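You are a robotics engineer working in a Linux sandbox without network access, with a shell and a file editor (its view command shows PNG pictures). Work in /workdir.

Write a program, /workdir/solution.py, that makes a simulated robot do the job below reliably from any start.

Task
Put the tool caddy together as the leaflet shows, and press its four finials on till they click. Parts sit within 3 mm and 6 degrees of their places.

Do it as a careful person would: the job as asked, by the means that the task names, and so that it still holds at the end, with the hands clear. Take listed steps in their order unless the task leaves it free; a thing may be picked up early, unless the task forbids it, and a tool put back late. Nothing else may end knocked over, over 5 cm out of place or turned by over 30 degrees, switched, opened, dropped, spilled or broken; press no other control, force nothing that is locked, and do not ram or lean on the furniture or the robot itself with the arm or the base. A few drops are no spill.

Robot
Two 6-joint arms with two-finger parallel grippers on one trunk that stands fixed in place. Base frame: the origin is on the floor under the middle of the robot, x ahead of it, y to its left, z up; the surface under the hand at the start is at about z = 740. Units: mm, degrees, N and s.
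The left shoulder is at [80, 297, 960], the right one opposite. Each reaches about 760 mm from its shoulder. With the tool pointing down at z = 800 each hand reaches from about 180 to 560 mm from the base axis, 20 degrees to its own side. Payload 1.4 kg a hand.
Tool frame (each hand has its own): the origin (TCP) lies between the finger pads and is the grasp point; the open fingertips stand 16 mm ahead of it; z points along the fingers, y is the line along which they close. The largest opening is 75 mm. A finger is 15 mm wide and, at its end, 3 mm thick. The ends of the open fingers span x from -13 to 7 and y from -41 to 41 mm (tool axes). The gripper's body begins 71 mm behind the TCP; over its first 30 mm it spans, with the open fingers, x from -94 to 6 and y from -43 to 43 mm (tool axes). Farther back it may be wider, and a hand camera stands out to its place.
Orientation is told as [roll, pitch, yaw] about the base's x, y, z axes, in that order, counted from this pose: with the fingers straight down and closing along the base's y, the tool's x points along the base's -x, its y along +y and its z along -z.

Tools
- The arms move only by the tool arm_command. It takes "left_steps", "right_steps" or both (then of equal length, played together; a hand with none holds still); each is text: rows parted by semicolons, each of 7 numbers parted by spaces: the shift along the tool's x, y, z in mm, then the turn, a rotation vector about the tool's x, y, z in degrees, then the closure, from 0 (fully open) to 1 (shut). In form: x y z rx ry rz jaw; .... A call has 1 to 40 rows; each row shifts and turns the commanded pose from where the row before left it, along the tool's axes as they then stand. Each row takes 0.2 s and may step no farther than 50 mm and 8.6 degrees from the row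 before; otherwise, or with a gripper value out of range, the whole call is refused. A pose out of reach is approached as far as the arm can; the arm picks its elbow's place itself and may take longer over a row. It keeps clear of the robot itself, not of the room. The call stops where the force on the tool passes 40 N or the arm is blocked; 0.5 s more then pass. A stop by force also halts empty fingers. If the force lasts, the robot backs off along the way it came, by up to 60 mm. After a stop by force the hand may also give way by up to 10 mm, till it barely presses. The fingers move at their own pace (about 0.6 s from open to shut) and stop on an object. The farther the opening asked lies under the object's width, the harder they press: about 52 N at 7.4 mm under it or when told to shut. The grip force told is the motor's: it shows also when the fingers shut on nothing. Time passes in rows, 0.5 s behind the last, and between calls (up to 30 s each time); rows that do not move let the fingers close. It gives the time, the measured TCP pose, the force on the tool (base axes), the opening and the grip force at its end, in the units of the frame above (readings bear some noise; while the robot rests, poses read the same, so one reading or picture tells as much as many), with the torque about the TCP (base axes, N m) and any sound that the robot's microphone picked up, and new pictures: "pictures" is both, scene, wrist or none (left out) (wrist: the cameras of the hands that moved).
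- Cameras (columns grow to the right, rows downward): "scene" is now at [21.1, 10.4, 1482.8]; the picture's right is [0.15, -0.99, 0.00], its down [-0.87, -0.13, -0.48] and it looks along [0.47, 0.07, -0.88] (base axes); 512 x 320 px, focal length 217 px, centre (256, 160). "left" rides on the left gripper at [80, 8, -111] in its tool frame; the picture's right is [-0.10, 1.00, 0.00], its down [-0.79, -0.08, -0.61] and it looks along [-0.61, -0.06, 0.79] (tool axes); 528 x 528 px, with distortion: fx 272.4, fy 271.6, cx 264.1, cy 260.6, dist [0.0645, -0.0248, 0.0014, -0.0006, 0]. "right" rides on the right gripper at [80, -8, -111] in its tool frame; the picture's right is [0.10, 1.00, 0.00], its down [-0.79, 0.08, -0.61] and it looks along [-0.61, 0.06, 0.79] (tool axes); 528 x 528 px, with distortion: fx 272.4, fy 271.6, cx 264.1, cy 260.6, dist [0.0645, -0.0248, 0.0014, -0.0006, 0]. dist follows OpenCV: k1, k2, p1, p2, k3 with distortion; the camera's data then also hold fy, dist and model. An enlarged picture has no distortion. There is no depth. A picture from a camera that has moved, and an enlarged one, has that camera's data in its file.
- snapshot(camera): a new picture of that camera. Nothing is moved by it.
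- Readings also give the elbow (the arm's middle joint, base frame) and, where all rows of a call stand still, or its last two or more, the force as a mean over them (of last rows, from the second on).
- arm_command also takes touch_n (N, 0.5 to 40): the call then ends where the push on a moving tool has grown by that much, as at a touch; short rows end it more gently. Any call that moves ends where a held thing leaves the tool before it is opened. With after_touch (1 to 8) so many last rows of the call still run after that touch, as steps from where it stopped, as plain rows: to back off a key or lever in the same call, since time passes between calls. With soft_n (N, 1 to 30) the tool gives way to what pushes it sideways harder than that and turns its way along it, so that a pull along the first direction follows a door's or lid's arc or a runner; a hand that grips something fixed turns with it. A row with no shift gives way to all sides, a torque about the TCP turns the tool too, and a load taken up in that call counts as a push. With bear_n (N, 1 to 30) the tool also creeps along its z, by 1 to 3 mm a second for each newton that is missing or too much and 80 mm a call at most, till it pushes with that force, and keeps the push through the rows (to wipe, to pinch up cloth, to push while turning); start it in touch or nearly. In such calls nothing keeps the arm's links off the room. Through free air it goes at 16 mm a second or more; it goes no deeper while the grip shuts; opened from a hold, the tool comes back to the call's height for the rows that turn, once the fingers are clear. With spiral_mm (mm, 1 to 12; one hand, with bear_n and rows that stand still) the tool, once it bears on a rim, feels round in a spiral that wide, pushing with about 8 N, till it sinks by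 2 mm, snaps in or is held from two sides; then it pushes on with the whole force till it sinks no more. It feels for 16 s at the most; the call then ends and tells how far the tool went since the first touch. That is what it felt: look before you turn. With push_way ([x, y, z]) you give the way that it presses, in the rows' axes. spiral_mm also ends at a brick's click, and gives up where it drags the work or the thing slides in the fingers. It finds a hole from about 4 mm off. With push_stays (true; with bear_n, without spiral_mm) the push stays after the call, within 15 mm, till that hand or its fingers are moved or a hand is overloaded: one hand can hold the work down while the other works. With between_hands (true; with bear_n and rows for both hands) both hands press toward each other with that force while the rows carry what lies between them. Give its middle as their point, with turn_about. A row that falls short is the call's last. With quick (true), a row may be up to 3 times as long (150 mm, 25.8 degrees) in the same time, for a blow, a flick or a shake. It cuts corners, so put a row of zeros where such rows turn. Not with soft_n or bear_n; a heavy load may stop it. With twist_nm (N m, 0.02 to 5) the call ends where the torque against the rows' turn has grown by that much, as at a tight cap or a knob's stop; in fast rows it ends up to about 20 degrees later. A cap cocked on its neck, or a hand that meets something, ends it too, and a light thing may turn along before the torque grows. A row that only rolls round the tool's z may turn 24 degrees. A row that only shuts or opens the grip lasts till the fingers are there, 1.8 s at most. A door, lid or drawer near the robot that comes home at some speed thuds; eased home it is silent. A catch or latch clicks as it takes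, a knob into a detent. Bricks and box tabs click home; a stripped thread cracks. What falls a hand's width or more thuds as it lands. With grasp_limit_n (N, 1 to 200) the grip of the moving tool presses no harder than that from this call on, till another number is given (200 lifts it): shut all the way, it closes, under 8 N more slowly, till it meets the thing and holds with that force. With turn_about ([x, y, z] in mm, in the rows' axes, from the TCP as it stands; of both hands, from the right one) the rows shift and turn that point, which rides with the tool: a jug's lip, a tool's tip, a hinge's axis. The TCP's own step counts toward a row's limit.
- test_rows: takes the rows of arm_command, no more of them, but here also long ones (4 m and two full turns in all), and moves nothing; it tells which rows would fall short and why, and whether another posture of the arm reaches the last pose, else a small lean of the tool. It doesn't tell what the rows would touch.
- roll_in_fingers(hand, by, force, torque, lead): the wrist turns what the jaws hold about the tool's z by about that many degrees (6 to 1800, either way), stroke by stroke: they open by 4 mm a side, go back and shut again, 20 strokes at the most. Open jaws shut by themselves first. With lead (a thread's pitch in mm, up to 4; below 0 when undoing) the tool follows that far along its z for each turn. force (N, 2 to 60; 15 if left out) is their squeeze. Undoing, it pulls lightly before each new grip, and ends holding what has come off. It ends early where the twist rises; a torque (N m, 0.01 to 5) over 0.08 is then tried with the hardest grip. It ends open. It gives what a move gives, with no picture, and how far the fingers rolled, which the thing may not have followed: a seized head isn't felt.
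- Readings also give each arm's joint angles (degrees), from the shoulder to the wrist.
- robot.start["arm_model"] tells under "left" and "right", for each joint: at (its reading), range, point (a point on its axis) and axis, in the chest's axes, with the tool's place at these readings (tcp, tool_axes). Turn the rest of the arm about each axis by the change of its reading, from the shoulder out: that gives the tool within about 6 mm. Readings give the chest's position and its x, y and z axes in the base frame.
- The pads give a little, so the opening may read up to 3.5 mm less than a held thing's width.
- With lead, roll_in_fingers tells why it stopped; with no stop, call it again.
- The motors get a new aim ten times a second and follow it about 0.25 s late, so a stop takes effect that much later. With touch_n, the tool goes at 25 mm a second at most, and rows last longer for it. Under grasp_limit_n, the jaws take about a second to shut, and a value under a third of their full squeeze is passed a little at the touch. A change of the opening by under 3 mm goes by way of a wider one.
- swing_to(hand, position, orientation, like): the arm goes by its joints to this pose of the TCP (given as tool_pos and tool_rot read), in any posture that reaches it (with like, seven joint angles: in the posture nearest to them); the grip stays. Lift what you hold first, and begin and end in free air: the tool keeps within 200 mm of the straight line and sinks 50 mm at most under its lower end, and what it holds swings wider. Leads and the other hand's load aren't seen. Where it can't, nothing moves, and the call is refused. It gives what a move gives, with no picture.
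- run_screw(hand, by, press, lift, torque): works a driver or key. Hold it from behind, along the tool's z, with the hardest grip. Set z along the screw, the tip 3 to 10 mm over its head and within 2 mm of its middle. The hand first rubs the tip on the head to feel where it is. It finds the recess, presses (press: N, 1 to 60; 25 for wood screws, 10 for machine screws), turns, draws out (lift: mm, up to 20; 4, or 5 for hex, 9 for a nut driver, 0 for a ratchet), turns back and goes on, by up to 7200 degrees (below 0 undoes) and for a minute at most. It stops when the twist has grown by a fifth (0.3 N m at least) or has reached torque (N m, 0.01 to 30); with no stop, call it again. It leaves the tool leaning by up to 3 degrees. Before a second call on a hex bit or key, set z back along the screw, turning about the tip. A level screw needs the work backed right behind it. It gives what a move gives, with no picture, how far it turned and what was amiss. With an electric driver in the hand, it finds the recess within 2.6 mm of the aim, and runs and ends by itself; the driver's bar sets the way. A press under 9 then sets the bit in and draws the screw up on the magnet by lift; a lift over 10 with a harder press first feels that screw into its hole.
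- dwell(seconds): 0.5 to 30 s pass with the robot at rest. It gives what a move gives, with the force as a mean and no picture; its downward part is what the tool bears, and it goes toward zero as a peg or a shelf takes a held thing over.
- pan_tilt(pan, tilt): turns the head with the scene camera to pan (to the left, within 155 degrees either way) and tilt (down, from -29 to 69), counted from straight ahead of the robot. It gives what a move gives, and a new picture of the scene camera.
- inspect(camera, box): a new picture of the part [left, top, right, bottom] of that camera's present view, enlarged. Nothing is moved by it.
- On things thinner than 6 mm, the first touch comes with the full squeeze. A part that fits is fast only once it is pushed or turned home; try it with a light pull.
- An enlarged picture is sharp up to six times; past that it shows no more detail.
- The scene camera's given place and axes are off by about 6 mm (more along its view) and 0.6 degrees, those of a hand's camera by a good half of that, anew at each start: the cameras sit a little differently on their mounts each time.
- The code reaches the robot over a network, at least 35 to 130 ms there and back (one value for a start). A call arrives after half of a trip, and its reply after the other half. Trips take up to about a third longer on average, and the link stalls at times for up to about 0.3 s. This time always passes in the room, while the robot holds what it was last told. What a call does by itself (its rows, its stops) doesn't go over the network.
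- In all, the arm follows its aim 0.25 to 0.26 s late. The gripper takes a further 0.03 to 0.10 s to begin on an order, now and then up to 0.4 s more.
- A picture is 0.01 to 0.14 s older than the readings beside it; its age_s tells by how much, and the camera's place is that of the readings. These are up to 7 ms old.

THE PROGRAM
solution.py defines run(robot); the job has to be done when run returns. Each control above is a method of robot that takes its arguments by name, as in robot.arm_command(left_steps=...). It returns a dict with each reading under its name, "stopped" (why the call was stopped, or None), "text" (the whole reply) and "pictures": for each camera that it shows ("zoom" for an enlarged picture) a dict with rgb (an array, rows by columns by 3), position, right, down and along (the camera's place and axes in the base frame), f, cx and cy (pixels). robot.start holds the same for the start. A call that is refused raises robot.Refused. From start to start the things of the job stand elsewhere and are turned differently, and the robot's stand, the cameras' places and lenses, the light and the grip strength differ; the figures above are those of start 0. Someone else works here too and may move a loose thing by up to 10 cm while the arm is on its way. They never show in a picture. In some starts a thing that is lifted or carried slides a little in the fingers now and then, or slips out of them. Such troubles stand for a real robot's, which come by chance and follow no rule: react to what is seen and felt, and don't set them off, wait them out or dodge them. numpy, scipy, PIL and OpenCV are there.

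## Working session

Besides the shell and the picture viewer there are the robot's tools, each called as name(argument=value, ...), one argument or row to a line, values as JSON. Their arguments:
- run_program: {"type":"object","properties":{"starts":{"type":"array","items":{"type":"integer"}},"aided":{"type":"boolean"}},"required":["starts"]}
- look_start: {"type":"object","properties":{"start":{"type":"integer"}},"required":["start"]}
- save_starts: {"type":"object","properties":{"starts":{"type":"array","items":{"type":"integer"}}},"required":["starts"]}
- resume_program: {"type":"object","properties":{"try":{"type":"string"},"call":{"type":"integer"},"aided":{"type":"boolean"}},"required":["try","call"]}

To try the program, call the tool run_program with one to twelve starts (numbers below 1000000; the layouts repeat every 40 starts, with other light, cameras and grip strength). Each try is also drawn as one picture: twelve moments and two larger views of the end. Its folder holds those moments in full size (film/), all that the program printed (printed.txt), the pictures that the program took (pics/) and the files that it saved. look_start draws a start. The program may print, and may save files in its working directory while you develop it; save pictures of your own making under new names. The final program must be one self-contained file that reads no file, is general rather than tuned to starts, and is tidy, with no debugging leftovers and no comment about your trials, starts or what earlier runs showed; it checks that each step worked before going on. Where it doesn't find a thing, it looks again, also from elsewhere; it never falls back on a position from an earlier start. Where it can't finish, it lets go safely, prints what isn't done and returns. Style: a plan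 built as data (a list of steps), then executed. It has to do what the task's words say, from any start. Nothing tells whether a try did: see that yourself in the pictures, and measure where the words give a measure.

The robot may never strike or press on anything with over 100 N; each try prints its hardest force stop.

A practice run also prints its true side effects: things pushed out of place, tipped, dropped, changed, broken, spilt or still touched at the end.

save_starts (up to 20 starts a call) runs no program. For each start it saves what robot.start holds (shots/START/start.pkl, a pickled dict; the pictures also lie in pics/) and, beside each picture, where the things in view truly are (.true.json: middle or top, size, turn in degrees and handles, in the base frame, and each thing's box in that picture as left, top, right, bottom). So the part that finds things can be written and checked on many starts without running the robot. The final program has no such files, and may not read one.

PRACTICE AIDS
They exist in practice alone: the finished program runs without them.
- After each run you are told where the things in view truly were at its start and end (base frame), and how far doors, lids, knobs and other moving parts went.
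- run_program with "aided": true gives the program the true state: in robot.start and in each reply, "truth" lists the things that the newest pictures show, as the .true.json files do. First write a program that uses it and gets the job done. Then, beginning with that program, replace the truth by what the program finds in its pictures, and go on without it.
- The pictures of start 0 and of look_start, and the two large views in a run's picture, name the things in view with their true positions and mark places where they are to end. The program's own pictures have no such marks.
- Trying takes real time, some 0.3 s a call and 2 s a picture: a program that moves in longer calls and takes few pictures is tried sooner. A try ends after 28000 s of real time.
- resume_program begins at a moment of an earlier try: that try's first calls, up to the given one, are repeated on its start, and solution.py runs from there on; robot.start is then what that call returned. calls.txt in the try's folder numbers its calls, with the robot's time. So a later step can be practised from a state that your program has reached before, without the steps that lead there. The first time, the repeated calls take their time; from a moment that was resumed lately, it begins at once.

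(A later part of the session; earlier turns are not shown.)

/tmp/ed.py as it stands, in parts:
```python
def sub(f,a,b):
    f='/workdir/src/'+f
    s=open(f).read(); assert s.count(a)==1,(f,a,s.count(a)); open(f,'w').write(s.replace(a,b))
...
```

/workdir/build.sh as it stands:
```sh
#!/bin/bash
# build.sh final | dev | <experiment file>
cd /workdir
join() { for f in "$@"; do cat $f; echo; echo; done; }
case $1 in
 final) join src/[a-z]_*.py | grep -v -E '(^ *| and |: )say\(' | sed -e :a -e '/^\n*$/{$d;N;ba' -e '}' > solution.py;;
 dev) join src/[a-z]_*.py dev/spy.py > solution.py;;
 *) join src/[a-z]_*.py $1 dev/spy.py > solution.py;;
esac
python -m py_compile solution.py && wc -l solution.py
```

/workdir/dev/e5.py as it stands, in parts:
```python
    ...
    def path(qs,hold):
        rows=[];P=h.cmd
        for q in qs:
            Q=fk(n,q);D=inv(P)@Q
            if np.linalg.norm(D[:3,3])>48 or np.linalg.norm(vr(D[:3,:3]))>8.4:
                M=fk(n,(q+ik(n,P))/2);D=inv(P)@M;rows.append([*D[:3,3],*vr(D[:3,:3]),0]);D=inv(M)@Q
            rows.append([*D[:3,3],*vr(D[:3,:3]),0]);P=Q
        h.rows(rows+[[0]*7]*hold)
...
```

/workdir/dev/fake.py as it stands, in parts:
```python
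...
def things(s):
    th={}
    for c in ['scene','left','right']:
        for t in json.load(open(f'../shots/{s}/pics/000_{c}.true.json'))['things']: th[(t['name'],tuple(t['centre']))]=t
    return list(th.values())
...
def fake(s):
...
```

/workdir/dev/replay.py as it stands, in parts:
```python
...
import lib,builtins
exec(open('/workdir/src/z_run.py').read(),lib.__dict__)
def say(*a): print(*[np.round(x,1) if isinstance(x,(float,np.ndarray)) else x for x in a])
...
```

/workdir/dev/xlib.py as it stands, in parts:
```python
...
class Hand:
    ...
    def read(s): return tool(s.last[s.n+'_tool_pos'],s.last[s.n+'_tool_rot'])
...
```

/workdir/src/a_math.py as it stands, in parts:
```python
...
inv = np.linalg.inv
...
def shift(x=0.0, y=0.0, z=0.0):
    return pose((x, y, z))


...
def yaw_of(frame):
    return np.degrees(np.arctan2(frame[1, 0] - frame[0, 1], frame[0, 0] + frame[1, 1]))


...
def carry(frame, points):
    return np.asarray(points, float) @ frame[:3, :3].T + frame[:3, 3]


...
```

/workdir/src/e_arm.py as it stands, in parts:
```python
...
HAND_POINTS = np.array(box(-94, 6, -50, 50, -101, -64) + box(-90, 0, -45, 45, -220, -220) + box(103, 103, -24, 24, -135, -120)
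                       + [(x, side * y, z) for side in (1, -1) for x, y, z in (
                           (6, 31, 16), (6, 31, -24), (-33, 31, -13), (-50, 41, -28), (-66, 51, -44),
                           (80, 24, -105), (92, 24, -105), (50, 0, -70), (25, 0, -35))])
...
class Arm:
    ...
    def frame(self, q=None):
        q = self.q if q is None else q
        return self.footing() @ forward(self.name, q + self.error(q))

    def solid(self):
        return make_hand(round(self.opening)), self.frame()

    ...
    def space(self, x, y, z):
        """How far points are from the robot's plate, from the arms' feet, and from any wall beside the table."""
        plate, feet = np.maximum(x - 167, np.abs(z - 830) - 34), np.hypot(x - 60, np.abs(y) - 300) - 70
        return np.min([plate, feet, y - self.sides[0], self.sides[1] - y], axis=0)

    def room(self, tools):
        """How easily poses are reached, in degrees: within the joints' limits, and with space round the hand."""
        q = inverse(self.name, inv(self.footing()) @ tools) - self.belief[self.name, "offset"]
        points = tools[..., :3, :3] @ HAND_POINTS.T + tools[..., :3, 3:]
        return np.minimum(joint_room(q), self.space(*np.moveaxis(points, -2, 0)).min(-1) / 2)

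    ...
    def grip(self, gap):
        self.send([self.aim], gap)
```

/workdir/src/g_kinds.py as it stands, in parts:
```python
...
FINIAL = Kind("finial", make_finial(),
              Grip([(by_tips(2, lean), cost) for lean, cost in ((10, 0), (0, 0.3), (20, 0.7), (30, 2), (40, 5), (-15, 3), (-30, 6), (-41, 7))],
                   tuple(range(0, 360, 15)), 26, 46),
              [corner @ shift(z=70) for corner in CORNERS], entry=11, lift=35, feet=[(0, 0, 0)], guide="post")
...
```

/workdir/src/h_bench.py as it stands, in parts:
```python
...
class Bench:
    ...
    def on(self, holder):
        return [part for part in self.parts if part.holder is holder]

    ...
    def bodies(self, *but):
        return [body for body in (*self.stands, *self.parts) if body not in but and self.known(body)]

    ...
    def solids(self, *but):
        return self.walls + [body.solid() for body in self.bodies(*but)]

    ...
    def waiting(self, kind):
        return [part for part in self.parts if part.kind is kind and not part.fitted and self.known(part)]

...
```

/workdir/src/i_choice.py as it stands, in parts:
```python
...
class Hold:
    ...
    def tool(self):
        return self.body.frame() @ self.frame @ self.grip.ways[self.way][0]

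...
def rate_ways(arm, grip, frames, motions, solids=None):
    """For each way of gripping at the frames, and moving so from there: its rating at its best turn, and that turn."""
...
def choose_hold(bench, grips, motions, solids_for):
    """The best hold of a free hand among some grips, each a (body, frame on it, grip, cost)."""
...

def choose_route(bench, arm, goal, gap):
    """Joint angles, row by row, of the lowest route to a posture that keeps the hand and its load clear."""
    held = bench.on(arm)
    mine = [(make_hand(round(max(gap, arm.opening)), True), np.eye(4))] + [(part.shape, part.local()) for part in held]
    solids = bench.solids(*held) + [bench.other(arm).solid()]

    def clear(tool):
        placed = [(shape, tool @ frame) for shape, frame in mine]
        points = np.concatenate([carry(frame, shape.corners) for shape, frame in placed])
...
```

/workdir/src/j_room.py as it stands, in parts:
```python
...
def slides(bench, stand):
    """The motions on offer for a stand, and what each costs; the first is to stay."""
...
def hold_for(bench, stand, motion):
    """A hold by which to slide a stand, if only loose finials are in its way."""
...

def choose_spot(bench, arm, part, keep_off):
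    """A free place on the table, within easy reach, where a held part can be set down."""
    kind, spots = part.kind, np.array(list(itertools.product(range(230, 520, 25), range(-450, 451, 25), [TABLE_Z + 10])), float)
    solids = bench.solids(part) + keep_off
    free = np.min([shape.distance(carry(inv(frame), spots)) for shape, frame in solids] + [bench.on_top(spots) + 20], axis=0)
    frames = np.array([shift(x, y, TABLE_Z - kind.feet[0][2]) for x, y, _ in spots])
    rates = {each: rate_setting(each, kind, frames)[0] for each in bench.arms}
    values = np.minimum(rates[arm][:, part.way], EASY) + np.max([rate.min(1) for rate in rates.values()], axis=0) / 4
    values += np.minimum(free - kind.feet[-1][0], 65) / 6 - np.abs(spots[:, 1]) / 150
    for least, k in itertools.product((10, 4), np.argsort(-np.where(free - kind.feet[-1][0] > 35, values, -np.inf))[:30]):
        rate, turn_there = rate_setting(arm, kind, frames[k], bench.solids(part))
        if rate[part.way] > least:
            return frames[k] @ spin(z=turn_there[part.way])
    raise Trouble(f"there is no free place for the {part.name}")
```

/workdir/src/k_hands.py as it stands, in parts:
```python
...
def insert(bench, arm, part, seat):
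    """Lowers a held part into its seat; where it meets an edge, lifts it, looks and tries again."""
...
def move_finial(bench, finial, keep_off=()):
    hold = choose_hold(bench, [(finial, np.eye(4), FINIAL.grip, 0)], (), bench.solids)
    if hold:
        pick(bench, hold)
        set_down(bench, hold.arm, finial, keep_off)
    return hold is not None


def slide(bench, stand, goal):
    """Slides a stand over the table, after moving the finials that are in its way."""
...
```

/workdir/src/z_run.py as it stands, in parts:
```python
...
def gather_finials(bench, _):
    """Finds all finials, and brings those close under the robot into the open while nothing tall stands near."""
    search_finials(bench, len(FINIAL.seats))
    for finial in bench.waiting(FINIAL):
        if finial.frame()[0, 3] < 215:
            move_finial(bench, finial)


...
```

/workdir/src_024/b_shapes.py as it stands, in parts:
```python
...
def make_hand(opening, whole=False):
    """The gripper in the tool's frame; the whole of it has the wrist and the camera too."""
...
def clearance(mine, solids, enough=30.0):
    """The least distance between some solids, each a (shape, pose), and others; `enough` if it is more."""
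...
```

```bash
cd /workdir && cat src/c_vision.py src/d_belief.py; cat dev/spy.py
```

```text
# ----------------------------------------------------------------------------
# Fitting the parts' edges to pictures
# ----------------------------------------------------------------------------

GAMMA = 1.9


class View:
    """One picture with its camera; `frame` is where the camera is believed to be."""

    def __init__(self, picture):
        self.rgb = picture["rgb"].astype(np.float32)
        self.f = np.array([picture["f"], picture.get("fy", picture["f"])])
        self.centre = np.array([picture["cx"], picture["cy"]]) - 0.5
        self.dist = picture.get("dist")
        axes = np.array([picture["right"], picture["down"], picture["along"]]).T
        self.frame = pose(picture["position"], Rotation.from_matrix(axes).as_matrix())
        self.size = np.array(self.rgb.shape[1::-1])
        self.level = self.rgb / max(np.percentile(self.rgb.mean(2), 70), 30.0)
        self.light = cv2.GaussianBlur(self.level ** GAMMA, (0, 0), 0.6)
        self._strength = {}

    def pixels(self, points):
        local = (points - self.frame[:3, 3]) @ self.frame[:3, :3]
        xy = local[..., :2] / np.maximum(local[..., 2:], 1e-3)
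        if self.dist is not None:
            k1, k2, p1, p2 = self.dist[:4]
            x, y = xy[..., 0], xy[..., 1]
            r2 = np.minimum(x * x + y * y, 2.5)
            grow = 1 + r2 * (k1 + k2 * r2)
            xy = np.stack([x * grow + 2 * p1 * x * y + p2 * (r2 + 2 * x * x),
                           y * grow + 2 * p2 * x * y + p1 * (r2 + 2 * y * y)], -1)
        return xy * self.f + self.centre

    def on_level(self, pixels, z):
        """Where the rays through these pixels meet the level plane at height z."""
        xy = (np.asarray(pixels, float).reshape(-1, 2) - self.centre) / self.f
        if self.dist is not None:
            xy = cv2.undistortPoints(xy[:, None], np.eye(3), np.asarray(self.dist, float))[:, 0]
        rays = np.c_[xy, np.ones(len(xy))] @ self.frame[:3, :3].T
        return self.frame[:3, 3] + rays * ((z - self.frame[2, 3]) / np.minimum(rays[:, 2:], -1e-6))

    def inside(self, pixels, margin=3):
        return ((pixels >= margin) & (pixels <= self.size - 1 - margin)).all(-1)

    def colours(self, pixels):
        grid = np.ascontiguousarray(pixels.reshape(len(pixels), -1, 2), np.float32)
        found = cv2.remap(self.light, grid, None, cv2.INTER_CUBIC,
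                          borderMode=cv2.BORDER_REPLICATE)
        return found.reshape(pixels.shape[:-1] + (-1,))

    def strength(self, spread):
        """For eight directions, how much of an edge there is within `spread` pixels."""
        if 0 not in self._strength:
            soft = cv2.GaussianBlur(np.sqrt(self.level) * 110, (0, 0), 0.9)
            gx, gy = (cv2.Sobel(soft, cv2.CV_32F, dx, 1 - dx, scale=0.125) for dx in (1, 0))
            xx, xy, yy = (gx * gx).sum(2), (gx * gy).sum(2), (gy * gy).sum(2)
            maps = [np.sqrt(np.maximum(xx * c * c + 2 * xy * c * s + yy * s * s, 0))
                    for c, s in ((np.cos(a), np.sin(a)) for a in np.arange(8) * np.pi / 8)]
            maps = [np.maximum(maps[k] - 1.5 * maps[(k + 4) % 8], 0) ** 2 for k in range(8)]
            self._strength[0] = [(m / (m + 12.0)).astype(np.float32) for m in maps]
        if spread not in self._strength:
            disc = cv2.getStructuringElement(cv2.MORPH_ELLIPSE, (2 * int(spread / 2 + 0.5) + 1,) * 2)
            maps = np.array([cv2.GaussianBlur(cv2.dilate(m, disc), (0, 0), spread / 2) for m in self._strength[0]])
            maps[:, [0, -1]] = maps[:, :, [0, -1]] = 0.15
            self._strength[spread] = maps
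        return self._strength[spread]


def hidden(eye, points, things, grow=-0.12):
    """Which points lie behind any of the things, each a (shape, pose), seen from the eye."""
    result = np.zeros(len(points), bool)
    for shape, frame in things:
        back = inv(frame)
        start, rays = carry(back, eye), (points - eye) @ frame[:3, :3]
        gap = shape.offsets + grow + shape.halo - shape.normals @ start
        rate = (rays @ shape.normals.reshape(-1, 3).T).reshape((len(points),) + gap.shape)
        share = gap / np.where(np.abs(rate) < 1e-9, 1e-9, rate)
        enter = np.where(rate < 0, share, 0.0).max(2)
        leave = np.where(rate >= 0, share, 1.0).min(2)
        result |= (enter < np.minimum(leave, 1.0)).any(1)
    return result


def edge_samples(view, things, others):
    """Points on the visible edges of the things (the closer, the shorter an edge), with their pixel normals."""
    eye = view.frame[:3, 3]
    points, ways = [], []
    for shape, frame in things:
        ends = carry(frame, shape.edges_from(carry(inv(frame), eye)))
        span = ends[:, 1] - ends[:, 0]
        length = np.minimum(norm(np.diff(view.pixels(ends), axis=1)[:, 0], axis=1), 1500)
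        spacing = np.maximum(length ** 0.8 / 6, 1.0)
        count = np.maximum(((length - 2) / spacing).astype(int), length > 2.5)
        edge = np.repeat(np.arange(len(ends)), count)
        rank = np.arange(len(edge)) - np.repeat(np.cumsum(count) - count, count)
        share = 0.5 + (rank - (count[edge] - 1) / 2) * spacing[edge] / length[edge]
        points.append(ends[edge, 0] + span[edge] * share[:, None])
        ways.append(span[edge] / norm(span[edge], axis=1, keepdims=True))
    points, ways = np.concatenate(points), np.concatenate(ways)
    keep = view.inside(view.pixels(points), 4) & ((points - eye) @ view.frame[:3, 2] > 20)
    points, ways = points[keep], ways[keep]
    keep = ~hidden(eye, points, list(things) + list(others))
    points, ways = points[keep], ways[keep]
    along = view.pixels(points + 0.1 * ways) - view.pixels(points)
    along /= np.maximum(norm(along, axis=1, keepdims=True), 1e-9)
    return points, along[:, ::-1] * (1, -1)


def twists_of(frame):
    """The motions along a frame's axes by 1 mm, and about them by 1 degree, as columns of (shift, turn)."""
    axes = np.radians(frame[:3, :3])
    return np.block([[frame[:3, :3], np.cross(frame[:3, 3], axes.T).T], [np.zeros((3, 3)), axes]])


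def motions(twists):
    """Rigid motions for rows of (shift, turn in radians) about the origin."""
    v, w = twists[:, :3], twists[:, 3:]
    angle = np.maximum(norm(w, axis=1, keepdims=True), 1e-9)
    result = np.tile(np.eye(4), (len(twists), 1, 1))
    result[:, :3, :3] = Rotation.from_rotvec(w).as_matrix()
    result[:, :3, 3] = (v + (1 - np.cos(angle)) / angle ** 2 * np.cross(w, v)
                        + (angle - np.sin(angle)) / angle ** 3 * np.cross(w, np.cross(w, v)))
    return result


def pixel_rates(view, points, normals, basis):
    """Pixels across each edge for one unit of each free motion."""
    step = 1e-3 * (basis[:3].T[:, None] + np.cross(basis[3:].T[:, None], points))
    return ((view.pixels(points + step) - view.pixels(points)) * normals).sum(-1).T * 1e3


def edge_offsets(view, points, normals, reach):
    """How far off each point the picture shows an edge (sub-pixel), and how clear that edge is."""
    across = np.arange(-reach - 1.5, reach + 1.51, 0.5)
    centres = view.pixels(points)[:, None] + normals[:, None] * across[:, None]
    along = (normals[:, ::-1] * (1, -1))[:, None]
    profile = sum(view.colours(centres + k * along) for k in (-1.0, 0.0, 1.0)) / 3
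    slope = norm(profile[:, 2:] - profile[:, :-2], axis=2)
    level = np.maximum(profile[:, 1:-1], 0.004) ** (1 / GAMMA)
    contrast = 110 * norm(level[:, 2:] - level[:, :-2], axis=2)
    across = across[2:-2]
    left, middle, right = slope[:, :-2], slope[:, 1:-1], slope[:, 2:]
    clear = contrast ** 2 / (contrast ** 2 + 6.0 ** 2)
    merit = ((middle >= left) & (middle > right)) * clear * contrast ** 0.25 / (1 + (across / (0.5 * reach)) ** 2)
    pick = np.arange(len(points)), merit.argmax(1)
    bend = np.minimum(left[pick] - 2 * middle[pick] + right[pick], -1e-6)
    offset = across[pick[1]] + np.clip(0.25 * (left[pick] - right[pick]) / bend, -0.25, 0.25)
    return offset, clear[pick] * (merit[pick] > 0)


@dataclasses.dataclass
class Sight:
    """A view, what else may hide the things in it, and the motions that they may have before its camera."""
    view: View
    others: list
    basis: np.ndarray

    def motion(self, amounts):
        return motions((self.basis @ amounts)[None])[0]


@dataclasses.dataclass
class Fit:
    """How much of each motion brings the things onto the pictures, how sure that is, and how well they match."""
    amounts: np.ndarray = None
    spread: np.ndarray = None
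    score: float = 0.0


def refine(sights, things, amounts, reaches=(4, 3, 2, 2)):
    """Robust least squares on the edges."""
    for reach in reaches:
        rates, offsets, weights = [], [], []
        for sight in sights:
            moved = [(shape, sight.motion(amounts) @ frame) for shape, frame in things]
            points, normals = edge_samples(sight.view, moved, sight.others)
            if len(points):
                offset, clear = edge_offsets(sight.view, points, normals, reach)
                rates.append(pixel_rates(sight.view, points, normals, sight.basis))
                offsets.append(offset)
                weights.append(clear)
        if sum(map(len, offsets)) < 8:
            return Fit(amounts)
        rates, offsets, clear = np.concatenate(rates), np.concatenate(offsets), np.concatenate(weights)
        step = np.zeros(len(amounts))
        for width in np.geomspace(reach / 2, max(reach / 6, 0.4), 6):
            weight = 2.0 * clear / (1 + ((offsets - rates @ step) / width) ** 2) ** 2
            information = rates.T @ (rates * weight[:, None]) + np.eye(len(amounts))
            step = np.linalg.solve(information, rates.T @ (weight * offsets) - amounts)
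        amounts = amounts + step
    return Fit(amounts, inv(information), float(np.mean(clear * np.exp(-0.5 * ((offsets - rates @ step) / 0.7) ** 2))))


def fit_things(sights, things, draws=2500, finalists=3):
    """Searches the free motions for the best match of the things' edges, coarse to fine."""
    random = np.random.default_rng(0)
    samples, rates = [], []
    for sight in sights:
        points, normals = edge_samples(sight.view, things, sight.others)
        if len(points):
            keep = random.permutation(len(points))[:160 // min(len(sights), 2)]
            points, normals = points[keep], normals[keep]
            bins = np.round(np.arctan2(normals[:, 1], normals[:, 0]) / (np.pi / 8)).astype(int) % 8
            samples.append((sight, points, bins))
            rates.append(pixel_rates(sight.view, points, normals, sight.basis))
    if sum(map(len, rates)) < 8:
        return Fit()
    rates = np.concatenate(rates)
    power, modes = np.linalg.eigh(rates.T @ rates / len(rates))
    power, size = np.maximum(power, 1e-9), len(power)

    def merit(amounts, spread):
        total = 0.0
        for sight, points, bins in samples:
            moves = motions(amounts @ sight.basis.T)
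            at = sight.view.pixels(points @ moves[:, :3, :3].transpose(0, 2, 1) + moves[:, None, :3, 3])
            at = np.clip(np.round(at), 0, sight.view.size - 1).astype(int)
            total = total + sight.view.strength(spread)[bins, at[..., 1], at[..., 0]].sum(1)
        return total / len(rates) - 0.003 * (amounts ** 2).sum(1)

    def best_apart(amounts, spread, count):
        amounts = amounts[np.argsort(-merit(amounts, spread))[:count * 25]]
        seen, chosen = amounts @ modes * np.sqrt(power), [0]
        for k in range(1, len(amounts)):
            if len(chosen) < count and norm(seen[chosen] - seen[k], axis=1).min() > spread:
                chosen.append(k)
        return amounts[chosen]

    spreads = [s for s in (12, 6, 3) if s < np.sqrt(power.max()) * 0.9] + [1.5]
    pool = np.vstack([np.zeros(size), random.normal(size=(draws, size)) * 1.2])
    for spread in spreads:
        for count, scale in ((30, 0.7), (10, 0.4)):
            pool = best_apart(pool, spread, count)
            jitter = random.normal(size=(count * 40, size)) / np.sqrt(2 + power / (scale * spread) ** 2) @ modes.T
            pool = np.vstack([pool, pool[np.arange(len(jitter)) % len(pool)] + jitter])
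    fits = [refine(sights, things, start) for start in best_apart(pool, 1.5, finalists)]
    return max(fits, key=lambda fit: fit.score - 0.003 * (fit.amounts ** 2).sum())
# ----------------------------------------------------------------------------
# What is believed about the arms, the cameras and the things, and how firmly
# ----------------------------------------------------------------------------

class Belief:
    """A Kalman filter over keyed blocks of numbers."""

    def __init__(self):
        self.slots, self.mean, self.spread = {}, np.zeros(0), np.zeros((0, 0))

    def __getitem__(self, key):
        return self.mean[self.slots[key]]

    def save(self):
        return self.mean.copy(), self.spread.copy()

    def restore(self, saved):
        self.mean, self.spread = (array.copy() for array in saved)

    def start(self, key, doubt, mean=0.0):
        if key not in self.slots:
            self.slots[key] = len(self.mean) + np.arange(len(doubt))
            self.mean, self.spread = np.pad(self.mean, (0, len(doubt))), np.pad(self.spread, (0, len(doubt)))
        self.loosen(key, doubt, keep=0.0)
        self.mean[self.slots[key]] = mean

    def loosen(self, key, doubt, keep=1.0):
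        at = self.slots[key]
        keep = np.broadcast_to(keep, at.shape)
        self.mean[at] *= keep
        self.spread[at] *= keep[:, None]
        self.spread[:, at] *= keep
        self.spread[at, at] += np.square(doubt)

    def freedom(self, cameras, body):
        """The motions that a body may have before each camera, and how the belief follows each of them."""
        at = np.concatenate([self.slots[key] for key in dict.fromkeys(sum((each.keys() for each in cameras), body.keys()))])
        backs, rates = [inv(body.frame()) @ camera.frame() for camera in cameras], []
        for k in at:
            self.mean[k] += 0.01
            changes = [back @ inv(camera.frame()) @ body.frame() for back, camera in zip(backs, cameras)]
            self.mean[k] -= 0.01
            rates.append(100 * np.ravel([(change[:3, 3], turn_of(change)) for change in changes]))
        rates, least = np.array(rates), np.diag(([0.04] * 3 + [0.02] * 3) * len(cameras)) ** 2
        root = np.linalg.cholesky(rates.T @ self.spread[np.ix_(at, at)] @ rates + least)
        return twists_of(body.frame()) @ root.reshape(len(cameras), 6, -1), self.spread[:, at] @ rates @ inv(root).T

    def learn(self, gain, amounts, spread=None):
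        self.mean += gain @ amounts
        if spread is not None:
            self.spread -= gain @ (np.eye(len(amounts)) - spread) @ gain.T


class Body:
    """A thing or a camera. It sits at `seat` on its holder, give or take a slack that the belief keeps."""

    def __init__(self, belief, name, shape=None, kind=None):
        self.belief, self.name, self.shape, self.kind = belief, name, shape, kind
        self.holder, self.seat, self.fitted = None, None, False

    def put(self, holder, seat, doubt, pivot=(0, 0, 0)):
        self.holder, self.seat, self.pivot = holder, seat, np.array(pivot)
        self.belief.start(self, doubt)

    def loosen(self, doubt):
        self.belief.loosen(self, doubt)

    def local(self):
        moved, axes = self.belief[self][:3], turn(self.belief[self][3:])
        return self.seat @ pose(moved + self.pivot - axes @ self.pivot, axes)

    def frame(self):
        return self.holder.frame() @ self.local() if self.holder else self.local()

    def keys(self):
        return [self] + (self.holder.keys() if self.holder else [])

    def solid(self):
        return self.shape, self.frame()


def on_table(shift_mm, turn_deg):
    """The doubt about something that stands flat."""
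    return shift_mm, shift_mm, 0, 0, 0, turn_deg


def observe(looks, body, others, along=(), least=0.5, doubt=None):
    """Fits a body, and what goes along with it, to the views of each camera; learns if the fit is good. Gives its score."""
    belief, before = body.belief, body.belief.save()
    if doubt is not None:
        body.loosen(doubt)
    for first in (True, False):
        bases, gain = belief.freedom(looks, body)
        sights = []
        for camera, basis in zip(looks, bases):
            for view in looks[camera]:
                view.frame = camera.frame()
                sights.append(Sight(view, [other.solid() for other in others], basis))
        things = [thing.solid() for thing in (body, *along)]
        fit = fit_things(sights, things) if first else refine(sights, things, np.zeros(gain.shape[1]), (2, 2))
        if fit.score < least:
            belief.restore(before)
            break
        corners = carry(body.frame(), body.shape.corners)
        small = all(norm(carry(sight.motion(fit.amounts), corners) - corners, axis=1).max() < 2.5 for sight in sights)
        belief.learn(gain, fit.amounts, fit.spread if small or not first else None)
        if small:
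            break
    return fit.score
# ---- development only ----
import pickle, time, traceback
np.set_printoptions(precision=2, suppress=True, linewidth=200)
LOG = {'calls': [], 'obs': [], 'lines': [], 'data': []}
def say(*a):
    t = LOG['calls'][-1][2].get('t') if LOG['calls'] else 0
    LOG['lines'].append(f"[{len(LOG['calls'])}] " + ' '.join(str(np.round(x, 2)) if isinstance(x, (float, np.ndarray)) else str(x) for x in a))
class Spy:
    def __init__(s, robot): s._r = robot; s.start = robot.start; s.Refused = robot.Refused
    def __getattr__(s, name):
        f = getattr(s._r, name)
        def call(**k):
            r = f(**k)
            LOG['calls'].append((name, k, {a: b for a, b in r.items() if a not in ('pictures',)}))
            for c, p in (r.get('pictures') or {}).items(): p['id'] = LOG['pics'] = LOG.get('pics', -1) + 1
            if r.get('stopped'): say('STOPPED', r['stopped'])
            return r
        return call
_View_init = View.__init__
def _init(self, picture):
    _View_init(self, picture); self.id = picture.get('id')
View.__init__ = _init
_observe = observe
def observe(looks, body, others, along=(), *a, **k):
    camera = list(looks)[0]; before = body.frame(); eyes0 = [c.frame() for c in looks for v in looks[c]]; t0 = time.process_time()
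    score = _observe(looks, body, others, along, *a, **k)
    rel = inv(inv(eyes0[0]) @ before) @ inv(camera.frame()) @ body.frame()
    LOG['obs'].append(dict(n=len(LOG['calls']), ids=[v.id for c in looks for v in looks[c]], cam=camera.name, eyes0=eyes0, eyes=[c.frame() for c in looks for v in looks[c]], before=before, score=score,
        things=[(b.name, b.frame()) for b in (body, *along)], others=[(b.name, b.frame(), getattr(b, 'opening', None)) for b in others]))
    say(f"obs{len(LOG['obs'])-1}", '+'.join(c.name[0] for c in looks), body.name, f"s={score:.2f}", rel[:3, 3].round(1), turn_of(rel).round(1), f"{time.process_time()-t0:.1f}s")
    return score
class Enough(BaseException): pass
_take_stock = take_stock
def take_stock(bench, _=None):
    LOG['stocks'] = LOG.get('stocks', 0) + 1
    if LOG['stocks'] > globals().get('MOST_STOCKS', 4): raise Enough()
    _take_stock(bench)
_run = run
def run(robot):
    t0 = time.time()
    try: _run(Spy(robot))
    except Enough: print('ENOUGH')
    except Exception: say(traceback.format_exc()); print(traceback.format_exc()[-900:])
    finally:
        pickle.dump(LOG, open('log.pkl', 'wb')); open('log.txt', 'w').write('\n'.join(LOG['lines']) + '\n')
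        print('real %.0f s, calls %d' % (time.time() - t0, len(LOG['calls'])))
```

```bash
cd /workdir/dev && cat lib.py | head -30; cat > /tmp/f1.py <<'E'
import sys; sys.path.insert(0,'/workdir/dev')
from fake import *
b=fake(18)
for f in b.waiting(FINIAL): print(f.frame()[:3,3])
f=b.waiting(FINIAL)[0]
for place in [(170,50),(160,50),(175,-100)]:
  f.seat=shift(*place,740)
  print(place)
  for arm in b.arms:
    tools=FINIAL.grip.tools(f.frame())
    for w in range(len(FINIAL.grip.ways)):
        r0=arm.room(tools[w]);r1=arm.room(shift(z=35)@tools[w])
        k=np.minimum(r0,r1).argmax();k0=r0.argmax()
        t=tools[w][k0]
        pts=carry(t,HAND_POINTS);sp=arm.space(*pts.T)
        pts1=carry(shift(z=35)@t,HAND_POINTS);sp1=arm.space(*pts1.T)
        print(arm.name,w,'best',FINIAL.grip.turns[k],r0[k].round(1),r1[k].round(1),'| r0 best',FINIAL.grip.turns[k0],r0[k0].round(1),r1[k0].round(1),HAND_POINTS[sp.argmin()],sp.min().round(),HAND_POINTS[sp1.argmin()],sp1.min().round())
E
python /tmp/f1.py
```

```text
import glob,pickle,time,json,sys
for _f in sorted(glob.glob('/workdir/src/[a-y]_*.py')): exec(compile(open(_f).read(),_f,'exec'))
np.set_printoptions(precision=2,suppress=True,linewidth=170)
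def overlay(view,things,others=(),scale=2,col=(255,255,0),img=None,crop=None):
    if img is None: img=cv2.resize(np.clip(view.rgb,0,255).astype(np.uint8),None,fx=scale,fy=scale,interpolation=cv2.INTER_CUBIC)
    p,n=edge_samples(view,things,others)
    for u in view.pixels(p): cv2.circle(img,tuple(int(round(((a+.5)*scale-.5)*16)) for a in u),10,col,-1,cv2.LINE_AA,4)
    return img
def save(imgs,cols=3,path='/workdir/pics/m.png',scale=1):
    imgs=[cv2.resize(i,None,fx=scale,fy=scale,interpolation=cv2.INTER_AREA) if scale!=1 else i for i in imgs]
    h=max(i.shape[0] for i in imgs);w=max(i.shape[1] for i in imgs);cols=min(cols,len(imgs))
    W=np.zeros((h*((len(imgs)+cols-1)//cols),w*cols,3),np.uint8)
    for k,i in enumerate(imgs): W[k//cols*h:k//cols*h+i.shape[0],k%cols*w:k%cols*w+i.shape[1]]=i
    cv2.imwrite(path,W[...,::-1])
def loadpic(path):
    p=json.load(open(path[:-4]+'.json'));p['rgb']=cv2.imread(path)[...,::-1].copy();return p
def truepose(t,z): return flat(t['centre'][0],t['centre'][1],z,t['yaw'])
def fit_params(make,p0,data,iters=6,reaches=(4,3,3,2,2,2),verbose=True):
    """data: list of [views(list of (view,others)), pose, basis]; joint fit of shape parameters and poses"""
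    names=list(p0);p=np.array([p0[k] for k in names],float)
    am=[np.zeros(d[2].shape[1]) for d in data]
    for reach in reaches:
        sh=make(**dict(zip(names,p)))
        dE=[(make(**dict(zip(names,p+np.eye(len(p))[k]*.01))).edges-sh.edges)/.01 for k in range(len(p))]
        H=np.eye(len(p))*.3;g=np.zeros(len(p));sc=[];res=[]
        for i,(sights,T,basis) in enumerate(data):
            f=refine(sights,[(sh,T)],basis,am[i],(reach,reach))
            if not f.count: continue
            am[i]=f.amounts;P=f.motion@T;sc.append(f.score)
            A=[];Bm=[];o=[];w=[]
[ 203. -126.  740.]
[ 360. -127.  740.]
[ 520. -263.  740.]
(170, 50)
left 0 best 45 -12.4 -10.2 | r0 best 0 -11.5 -14.0 [ 50   0 -70] -23.0 [ 25   0 -35] -28.0
left 1 best 60 -13.0 -10.5 | r0 best 60 -13.0 -10.5 [  6  50 -64] -26.0 [  6  31 -24] -21.0
left 2 best 180 -13.5 -13.3 | r0 best 180 -13.5 -13.3 [-66  51 -44] -27.0 [-50  41 -28] -27.0
left 3 best 180 -13.1 -10.2 | r0 best 180 -13.1 -10.2 [-66  51 -44] -26.0 [-50  41 -28] -20.0
left 4 best 195 -12.1 -8.6 | r0 best 195 -12.1 -8.6 [-66 -51 -44] -24.0 [-50 -41 -28] -17.0
left 5 best 30 -10.2 -4.7 | r0 best 30 -10.2 -4.7 [ 50   0 -70] -20.0 [  6  31 -24] -9.0
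left 6 best 15 0.4 2.4 | r0 best 30 0.5 -0.7 [ 50   0 -70] 1.0 [  6  31 -24] -1.0
left 7 best 0 7.5 5.6 | r0 best 0 7.5 5.6 [ 25   0 -35] 15.0 [ 6 31 16] 11.0
right 0 best 45 -12.4 -10.2 | r0 best 0 -11.5 -14.0 [ 50   0 -70] -23.0 [ 25   0 -35] -28.0
right 1 best 60 -13.0 -10.5 | r0 best 60 -13.0 -10.5 [  6  50 -64] -26.0 [  6  31 -24] -21.0
right 2 best 90 -13.5 -13.3 | r0 best 90 -13.5 -13.3 [-66  51 -44] -27.0 [-50  41 -28] -27.0
right 3 best 180 -13.1 -10.2 | r0 best 180 -13.1 -10.2 [-66  51 -44] -26.0 [-50  41 -28] -20.0
right 4 best 180 -7.5 -7.5 | r0 best 180 -7.5 -7.5 [-66  51 -44] -12.0 [-50  41 -28] -10.0
right 5 best 30 -10.2 -4.7 | r0 best 30 -10.2 -4.7 [ 50   0 -70] -20.0 [  6  31 -24] -9.0
right 6 best 15 0.4 2.4 | r0 best 30 0.5 -0.7 [ 50   0 -70] 1.0 [  6  31 -24] -1.0
right 7 best 0 7.5 5.6 | r0 best 0 7.5 5.6 [ 25   0 -35] 15.0 [ 6 31 16] 11.0
(160, 50)
left 0 best 60 -12.4 -11.7 | r0 best 0 -12.4 -14.0 [  6 -50 -64] -25.0 [ 25   0 -35] -28.0
left 1 best 165 -13.0 -13.5 | r0 best 165 -13.0 -13.5 [-94 -50 -64] -26.0 [-66  51 -44] -27.0
left 2 best 180 -13.5 -13.3 | r0 best 180 -13.5 -13.3 [-66  51 -44] -27.0 [-50  41 -28] -27.0
left 3 best 0 -14.1 -16.7 | r0 best 0 -14.1 -16.7 [ 103  -24 -135] -28.0 [ 50   0 -70] -33.0
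left 4 best 195 -14.9 -12.0 | r0 best 195 -14.9 -12.0 [-66 -51 -44] -30.0 [-33 -31 -13] -24.0
left 5 best 0 -12.2 -9.5 | r0 best 0 -12.2 -9.5 [ 50   0 -70] -24.0 [ 25   0 -35] -19.0
left 6 best 15 -4.6 -2.6 | r0 best 30 -4.5 -5.7 [ 50   0 -70] -9.0 [  6  31 -24] -11.0
left 7 best 0 2.5 2.5 | r0 best 0 2.5 2.5 [ 25   0 -35] 5.0 [ 25   0 -35] 5.0
right 0 best 60 -12.4 -11.7 | r0 best 0 -12.4 -14.0 [  6 -50 -64] -25.0 [ 25   0 -35] -28.0
right 1 best 75 -13.0 -13.5 | r0 best 75 -13.0 -13.5 [-94  50 -64] -26.0 [-66  51 -44] -27.0
right 2 best 105 -13.5 -13.3 | r0 best 105 -13.5 -13.3 [-66  51 -44] -27.0 [-50  41 -28] -27.0
right 3 best 0 -14.1 -16.7 | r0 best 0 -14.1 -16.7 [ 103  -24 -135] -28.0 [ 50   0 -70] -33.0
right 4 best 180 -10.8 -8.6 | r0 best 180 -10.8 -8.6 [-66  51 -44] -22.0 [-50  41 -28] -17.0
right 5 best 0 -12.2 -9.5 | r0 best 0 -12.2 -9.5 [ 50   0 -70] -24.0 [ 25   0 -35] -19.0
right 6 best 15 -4.6 -2.6 | r0 best 30 -4.5 -5.7 [ 50   0 -70] -9.0 [  6  31 -24] -11.0
right 7 best 0 2.5 2.5 | r0 best 0 2.5 2.5 [ 25   0 -35] 5.0 [ 25   0 -35] 5.0
(175, -100)
left 0 best 15 -11.7 -11.8 | r0 best 0 -11.5 -12.4 [ 50   0 -70] -23.0 [ 25   0 -35] -25.0
left 1 best 60 -13.0 -11.5 | r0 best 60 -13.0 -11.5 [  6  50 -64] -26.0 [  6  31 -24] -21.0
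left 2 best 165 -13.5 -13.3 | r0 best 165 -13.5 -13.3 [-66  51 -44] -27.0 [-50  41 -28] -27.0
left 3 best 180 -10.6 -7.7 | r0 best 180 -10.6 -7.7 [-66  51 -44] -21.0 [-50  41 -28] -15.0
left 4 best 180 -4.6 -4.7 | r0 best 180 -4.6 -4.7 [-66  51 -44] -7.0 [-50  41 -28] -5.0
left 5 best 30 -7.7 -2.5 | r0 best 30 -7.7 -2.5 [ 50   0 -70] -15.0 [  6  50 -64] -5.0
left 6 best 15 2.9 4.9 | r0 best 30 3.0 1.8 [ 50   0 -70] 6.0 [  6  31 -24] 4.0
left 7 best 15 9.2 5.6 | r0 best 15 9.2 5.6 [  6  31 -24] 18.0 [ 6 31 16] 11.0
right 0 best 15 -11.7 -11.8 | r0 best 0 -11.5 -12.4 [ 50   0 -70] -23.0 [ 25   0 -35] -25.0
right 1 best 60 -13.0 -10.5 | r0 best 60 -13.0 -10.5 [  6  50 -64] -26.0 [  6  31 -24] -21.0
right 2 best 90 -13.5 -13.3 | r0 best 90 -13.5 -13.3 [-66  51 -44] -27.0 [-50  41 -28] -27.0
right 3 best 180 -15.7 -15.8 | r0 best 0 -14.1 -16.7 [ 103  -24 -135] -28.0 [ 50   0 -70] -33.0
right 4 best 165 -11.3 -11.4 | r0 best 165 -11.3 -11.4 [-66  51 -44] -19.0 [-50  41 -28] -15.0
right 5 best 30 -7.7 -2.5 | r0 best 30 -7.7 -2.5 [ 50   0 -70] -15.0 [  6  50 -64] -5.0
right 6 best 15 2.9 4.9 | r0 best 30 3.0 1.8 [ 50   0 -70] 6.0 [  6  31 -24] 4.0
right 7 best 0 10.0 5.6 | r0 best 0 10.0 5.6 [ 25   0 -35] 20.0 [ 6 31 16] 11.0
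```

```bash
cd /workdir/dev && cat > /tmp/f2.py <<'E'
import sys; sys.path.insert(0,'/workdir/dev')
from fake import *
b=fake(18)
for x in b.bodies(): 
    if x.holder is None: print(x.name,x.frame()[:3,3],yaw_of(x.frame()))
f=b.waiting(FINIAL)[0]
for place in [(170,50),(160,50),(175,-100)]:
  f.seat=shift(*place,740)
  print(place)
  for arm in b.arms:
    print(rate_ways(arm,FINIAL.grip,f.frame(),[np.eye(4),shift(z=35)],b.solids(f)))
    t=FINIAL.grip.tools(f.frame())[7][0]
    print([(x.name,round(clearance([(make_hand(46,True),t)],[x.solid()]))) for x in b.bodies(f) if clearance([(make_hand(46,True),t)],[x.solid()])<30])
  h=choose_hold(b,[(f,np.eye(4),FINIAL.grip,0)],(),b.solids);print(h and (h.score,h.way,h.arm.name))
E
python /tmp/f2.py; ls ../runs | grep -E '_start(18|58|98)$'
```

```text
base [363.  55. 756.] 145.0
panel rack [422. 308. 760.] -99.0
post rack [ 313.18 -272.09  760.  ] -61.0
finial [ 203. -126.  740.] 0.0
finial [ 360. -127.  740.] 0.0
finial [ 520. -263.  740.] 0.0
(170, 50)
(array([-12.66, -13.28, -13.87, -13.85, -12.86, -10.53,   0.27,  -2.38]), array([300, 300, 270, 180, 195, 330, 345,  15]))
[('base', -8)]
(array([-12.69, -13.3 , -13.84, -13.81,  -8.18, -10.56,   0.24,  -2.65]), array([ 60,  60,  90, 180, 180,  30,  15,  15]))
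[('base', -8)]
None
(160, 50)
(array([-12.67, -13.79, -13.92, -17.17, -15.42, -12.58,  -4.84,  -2.38]), array([300, 285, 255, 315, 240, 330, 345,  15]))
[('base', -8)]
(array([-12.69, -13.77, -13.9 , -17.19, -11.49, -12.6 ,  -4.87,  -2.38]), array([ 60,  75, 105,  45, 180,  30,  15,  15]))
[('base', -8)]
None
(175, -100)
(array([-12.3 , -13.26, -13.84, -11.25,  -5.26,  -8.02,   2.69,   5.42]), array([345, 285, 270, 180, 180, 330,   0,  15]))
[('base', 22), ('post rack', 7), ('post', 18), ('finial', 24)]
(array([-12.24, -13.26, -13.9 , -16.61, -12.13,  -7.96,   2.84,   5.59]), array([ 15,  60,  90, 180, 165,  30,  15,  15]))
[('base', 22), ('post rack', 7), ('post', 18), ('finial', 24)]
(np.float64(-1.4111005471966633), np.int64(7), 'right')
005_start18
013_start18
016_start18
017_start18
019_start18
020_start18
024_start58
025_start98
```

View /workdir/shots/18/pics/000_scene.png

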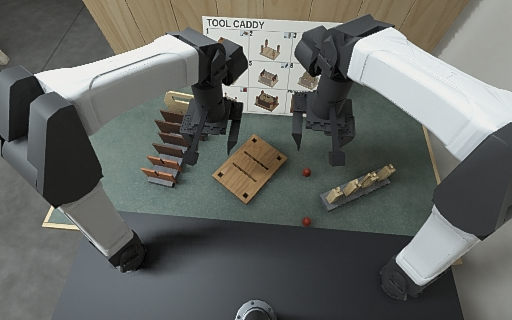

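```bash
cd /workdir && cat > /tmp/e1.py <<'E'
exec(open('/tmp/ed.py').read())
sub('j_room.py','''def choose_spot(''','''def choose_way_made(bench, finial):
    """A stand that keeps the hands off a loose finial, and the nearest pose of it that makes way; or None."""
    for stand in bench.stands:
        mine = [stand, *bench.on(stand)]
        hold = loose_hold(bench, finial, *mine)
        for motion in slides(bench, stand)[0] if hold else ():
            moved = [(body.shape, motion @ body.frame()) for body in mine]
            if clearance([(make_hand(hold.grip.gap, True), hold.tool())], moved) > 15 and hold_for(bench, stand, motion):
                return stand, motion @ stand.frame()
    return None


def choose_spot(''')
sub('i_choice.py','''def choose_route(''','''def loose_hold(bench, part, *ignored):
    return choose_hold(bench, [(part, np.eye(4), part.kind.grip, 0)], (), lambda body: bench.solids(body, *ignored))


def choose_route(''')
sub('k_hands.py','''    hold = choose_hold(bench, [(finial, np.eye(4), FINIAL.grip, 0)], (), bench.solids)
''','''    hold = loose_hold(bench, finial)
''')
sub('z_run.py','''        if finial.frame()[0, 3] < 215:
            move_finial(bench, finial)
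''','''        if finial.frame()[0, 3] < 215 and not move_finial(bench, finial):
            way_made = choose_way_made(bench, finial)
            if way_made:
                slide(bench, *way_made)
                move_finial(bench, finial)
''')
E
python /tmp/e1.py; cd dev; cat > /tmp/f3.py <<'E'
import sys; sys.path.insert(0,'/workdir/dev')
from fake import *
for place in [(170,50),(160,50),(175,-100),(170,150),(170,-180),(190,0)]:
  b=fake(18)
  f=b.waiting(FINIAL)[0]
  f.seat=shift(*place,740)
  h=loose_hold(b,f);t0=time.time()
  print(place,h and (h.score,h.way,h.arm.name))
  if not h:
    w=choose_way_made(b,f);print(w and (w[0].name,w[1][:3,3],yaw_of(w[1])),time.time()-t0)
    if w:
      hh=hold_for(b,w[0],w[1]@inv(w[0].frame()));print(hh.arm.name,hh.score)
      w[0].seat=w[1];h=loose_hold(b,f);print(h and (h.score,h.way,h.arm.name))
for s in range(20):
  print(s,[(round(t['centre'][0]),round(t['centre'][1])) for t in things(s) if t['name']=='turned finial'])
E
python /tmp/f3.py
```

```text
(170, 50) None
('base', array([423.,  55., 756.]), np.float64(85.00000000000003)) 0.16335082054138184
left 12.140946574890545
(np.float64(-1.431451134062538), np.int64(7), 'left')
(160, 50) None
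('base', array([423.,  55., 756.]), np.float64(115.00000000000003)) 0.11720561981201172
left 12.257485901949847
(np.float64(-4.6149006131681), np.int64(7), 'left')
(175, -100) (np.float64(-1.4111005471966633), np.int64(7), 'right')
(170, 150) (np.float64(-5.100754599203409), np.int64(7), 'left')
(170, -180) None
('post rack', array([ 343.18, -332.09,  760.  ]), np.float64(-61.0)) 0.24284577369689941
right 8.20187915887654
(np.float64(-1.376793310421406), np.int64(7), 'right')
(190, 0) (np.float64(0.872279739184199), np.int64(6), 'left')
0 [(561, 34), (245, 214), (251, -160), (249, -79)]
1 [(422, -11), (576, -121), (357, -78), (622, -287)]
2 [(403, -122), (663, -145), (537, -322)]
3 [(456, -185), (518, -460), (389, -134), (459, -454)]
4 [(548, -312), (274, -453), (324, -334), (298, -63)]
5 [(384, 23), (481, 27), (456, -319), (311, -7)]
6 [(333, -171), (509, -9), (230, 200), (376, -250)]
7 [(447, -165), (348, -101), (299, -203), (301, -359)]
8 [(323, -155), (377, -52), (645, -59), (417, -122)]
9 [(444, 197), (231, 177), (542, 9), (285, -211)]
10 [(281, -284), (624, -125), (237, 29), (430, -431)]
11 [(528, -96), (521, -267), (648, -297), (350, -59)]
12 [(333, -257), (389, 130), (292, -412), (397, -227)]
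13 [(589, -309), (325, -36), (301, -270), (418, -203)]
14 [(322, 190), (268, -371), (340, -272), (577, -158)]
15 [(596, -136), (556, -53), (591, -382), (432, -198)]
16 [(593, -2), (325, 6), (385, -420), (381, -357)]
17 [(332, -65), (244, -151), (519, -122), (248, -264)]
18 [(203, -126), (360, -127), (520, -263)]
19 [(501, -172), (247, -231), (296, -134), (343, -387)]
```

```bash
cd /workdir && ./build.sh dev
```

```text
2022 solution.py
```

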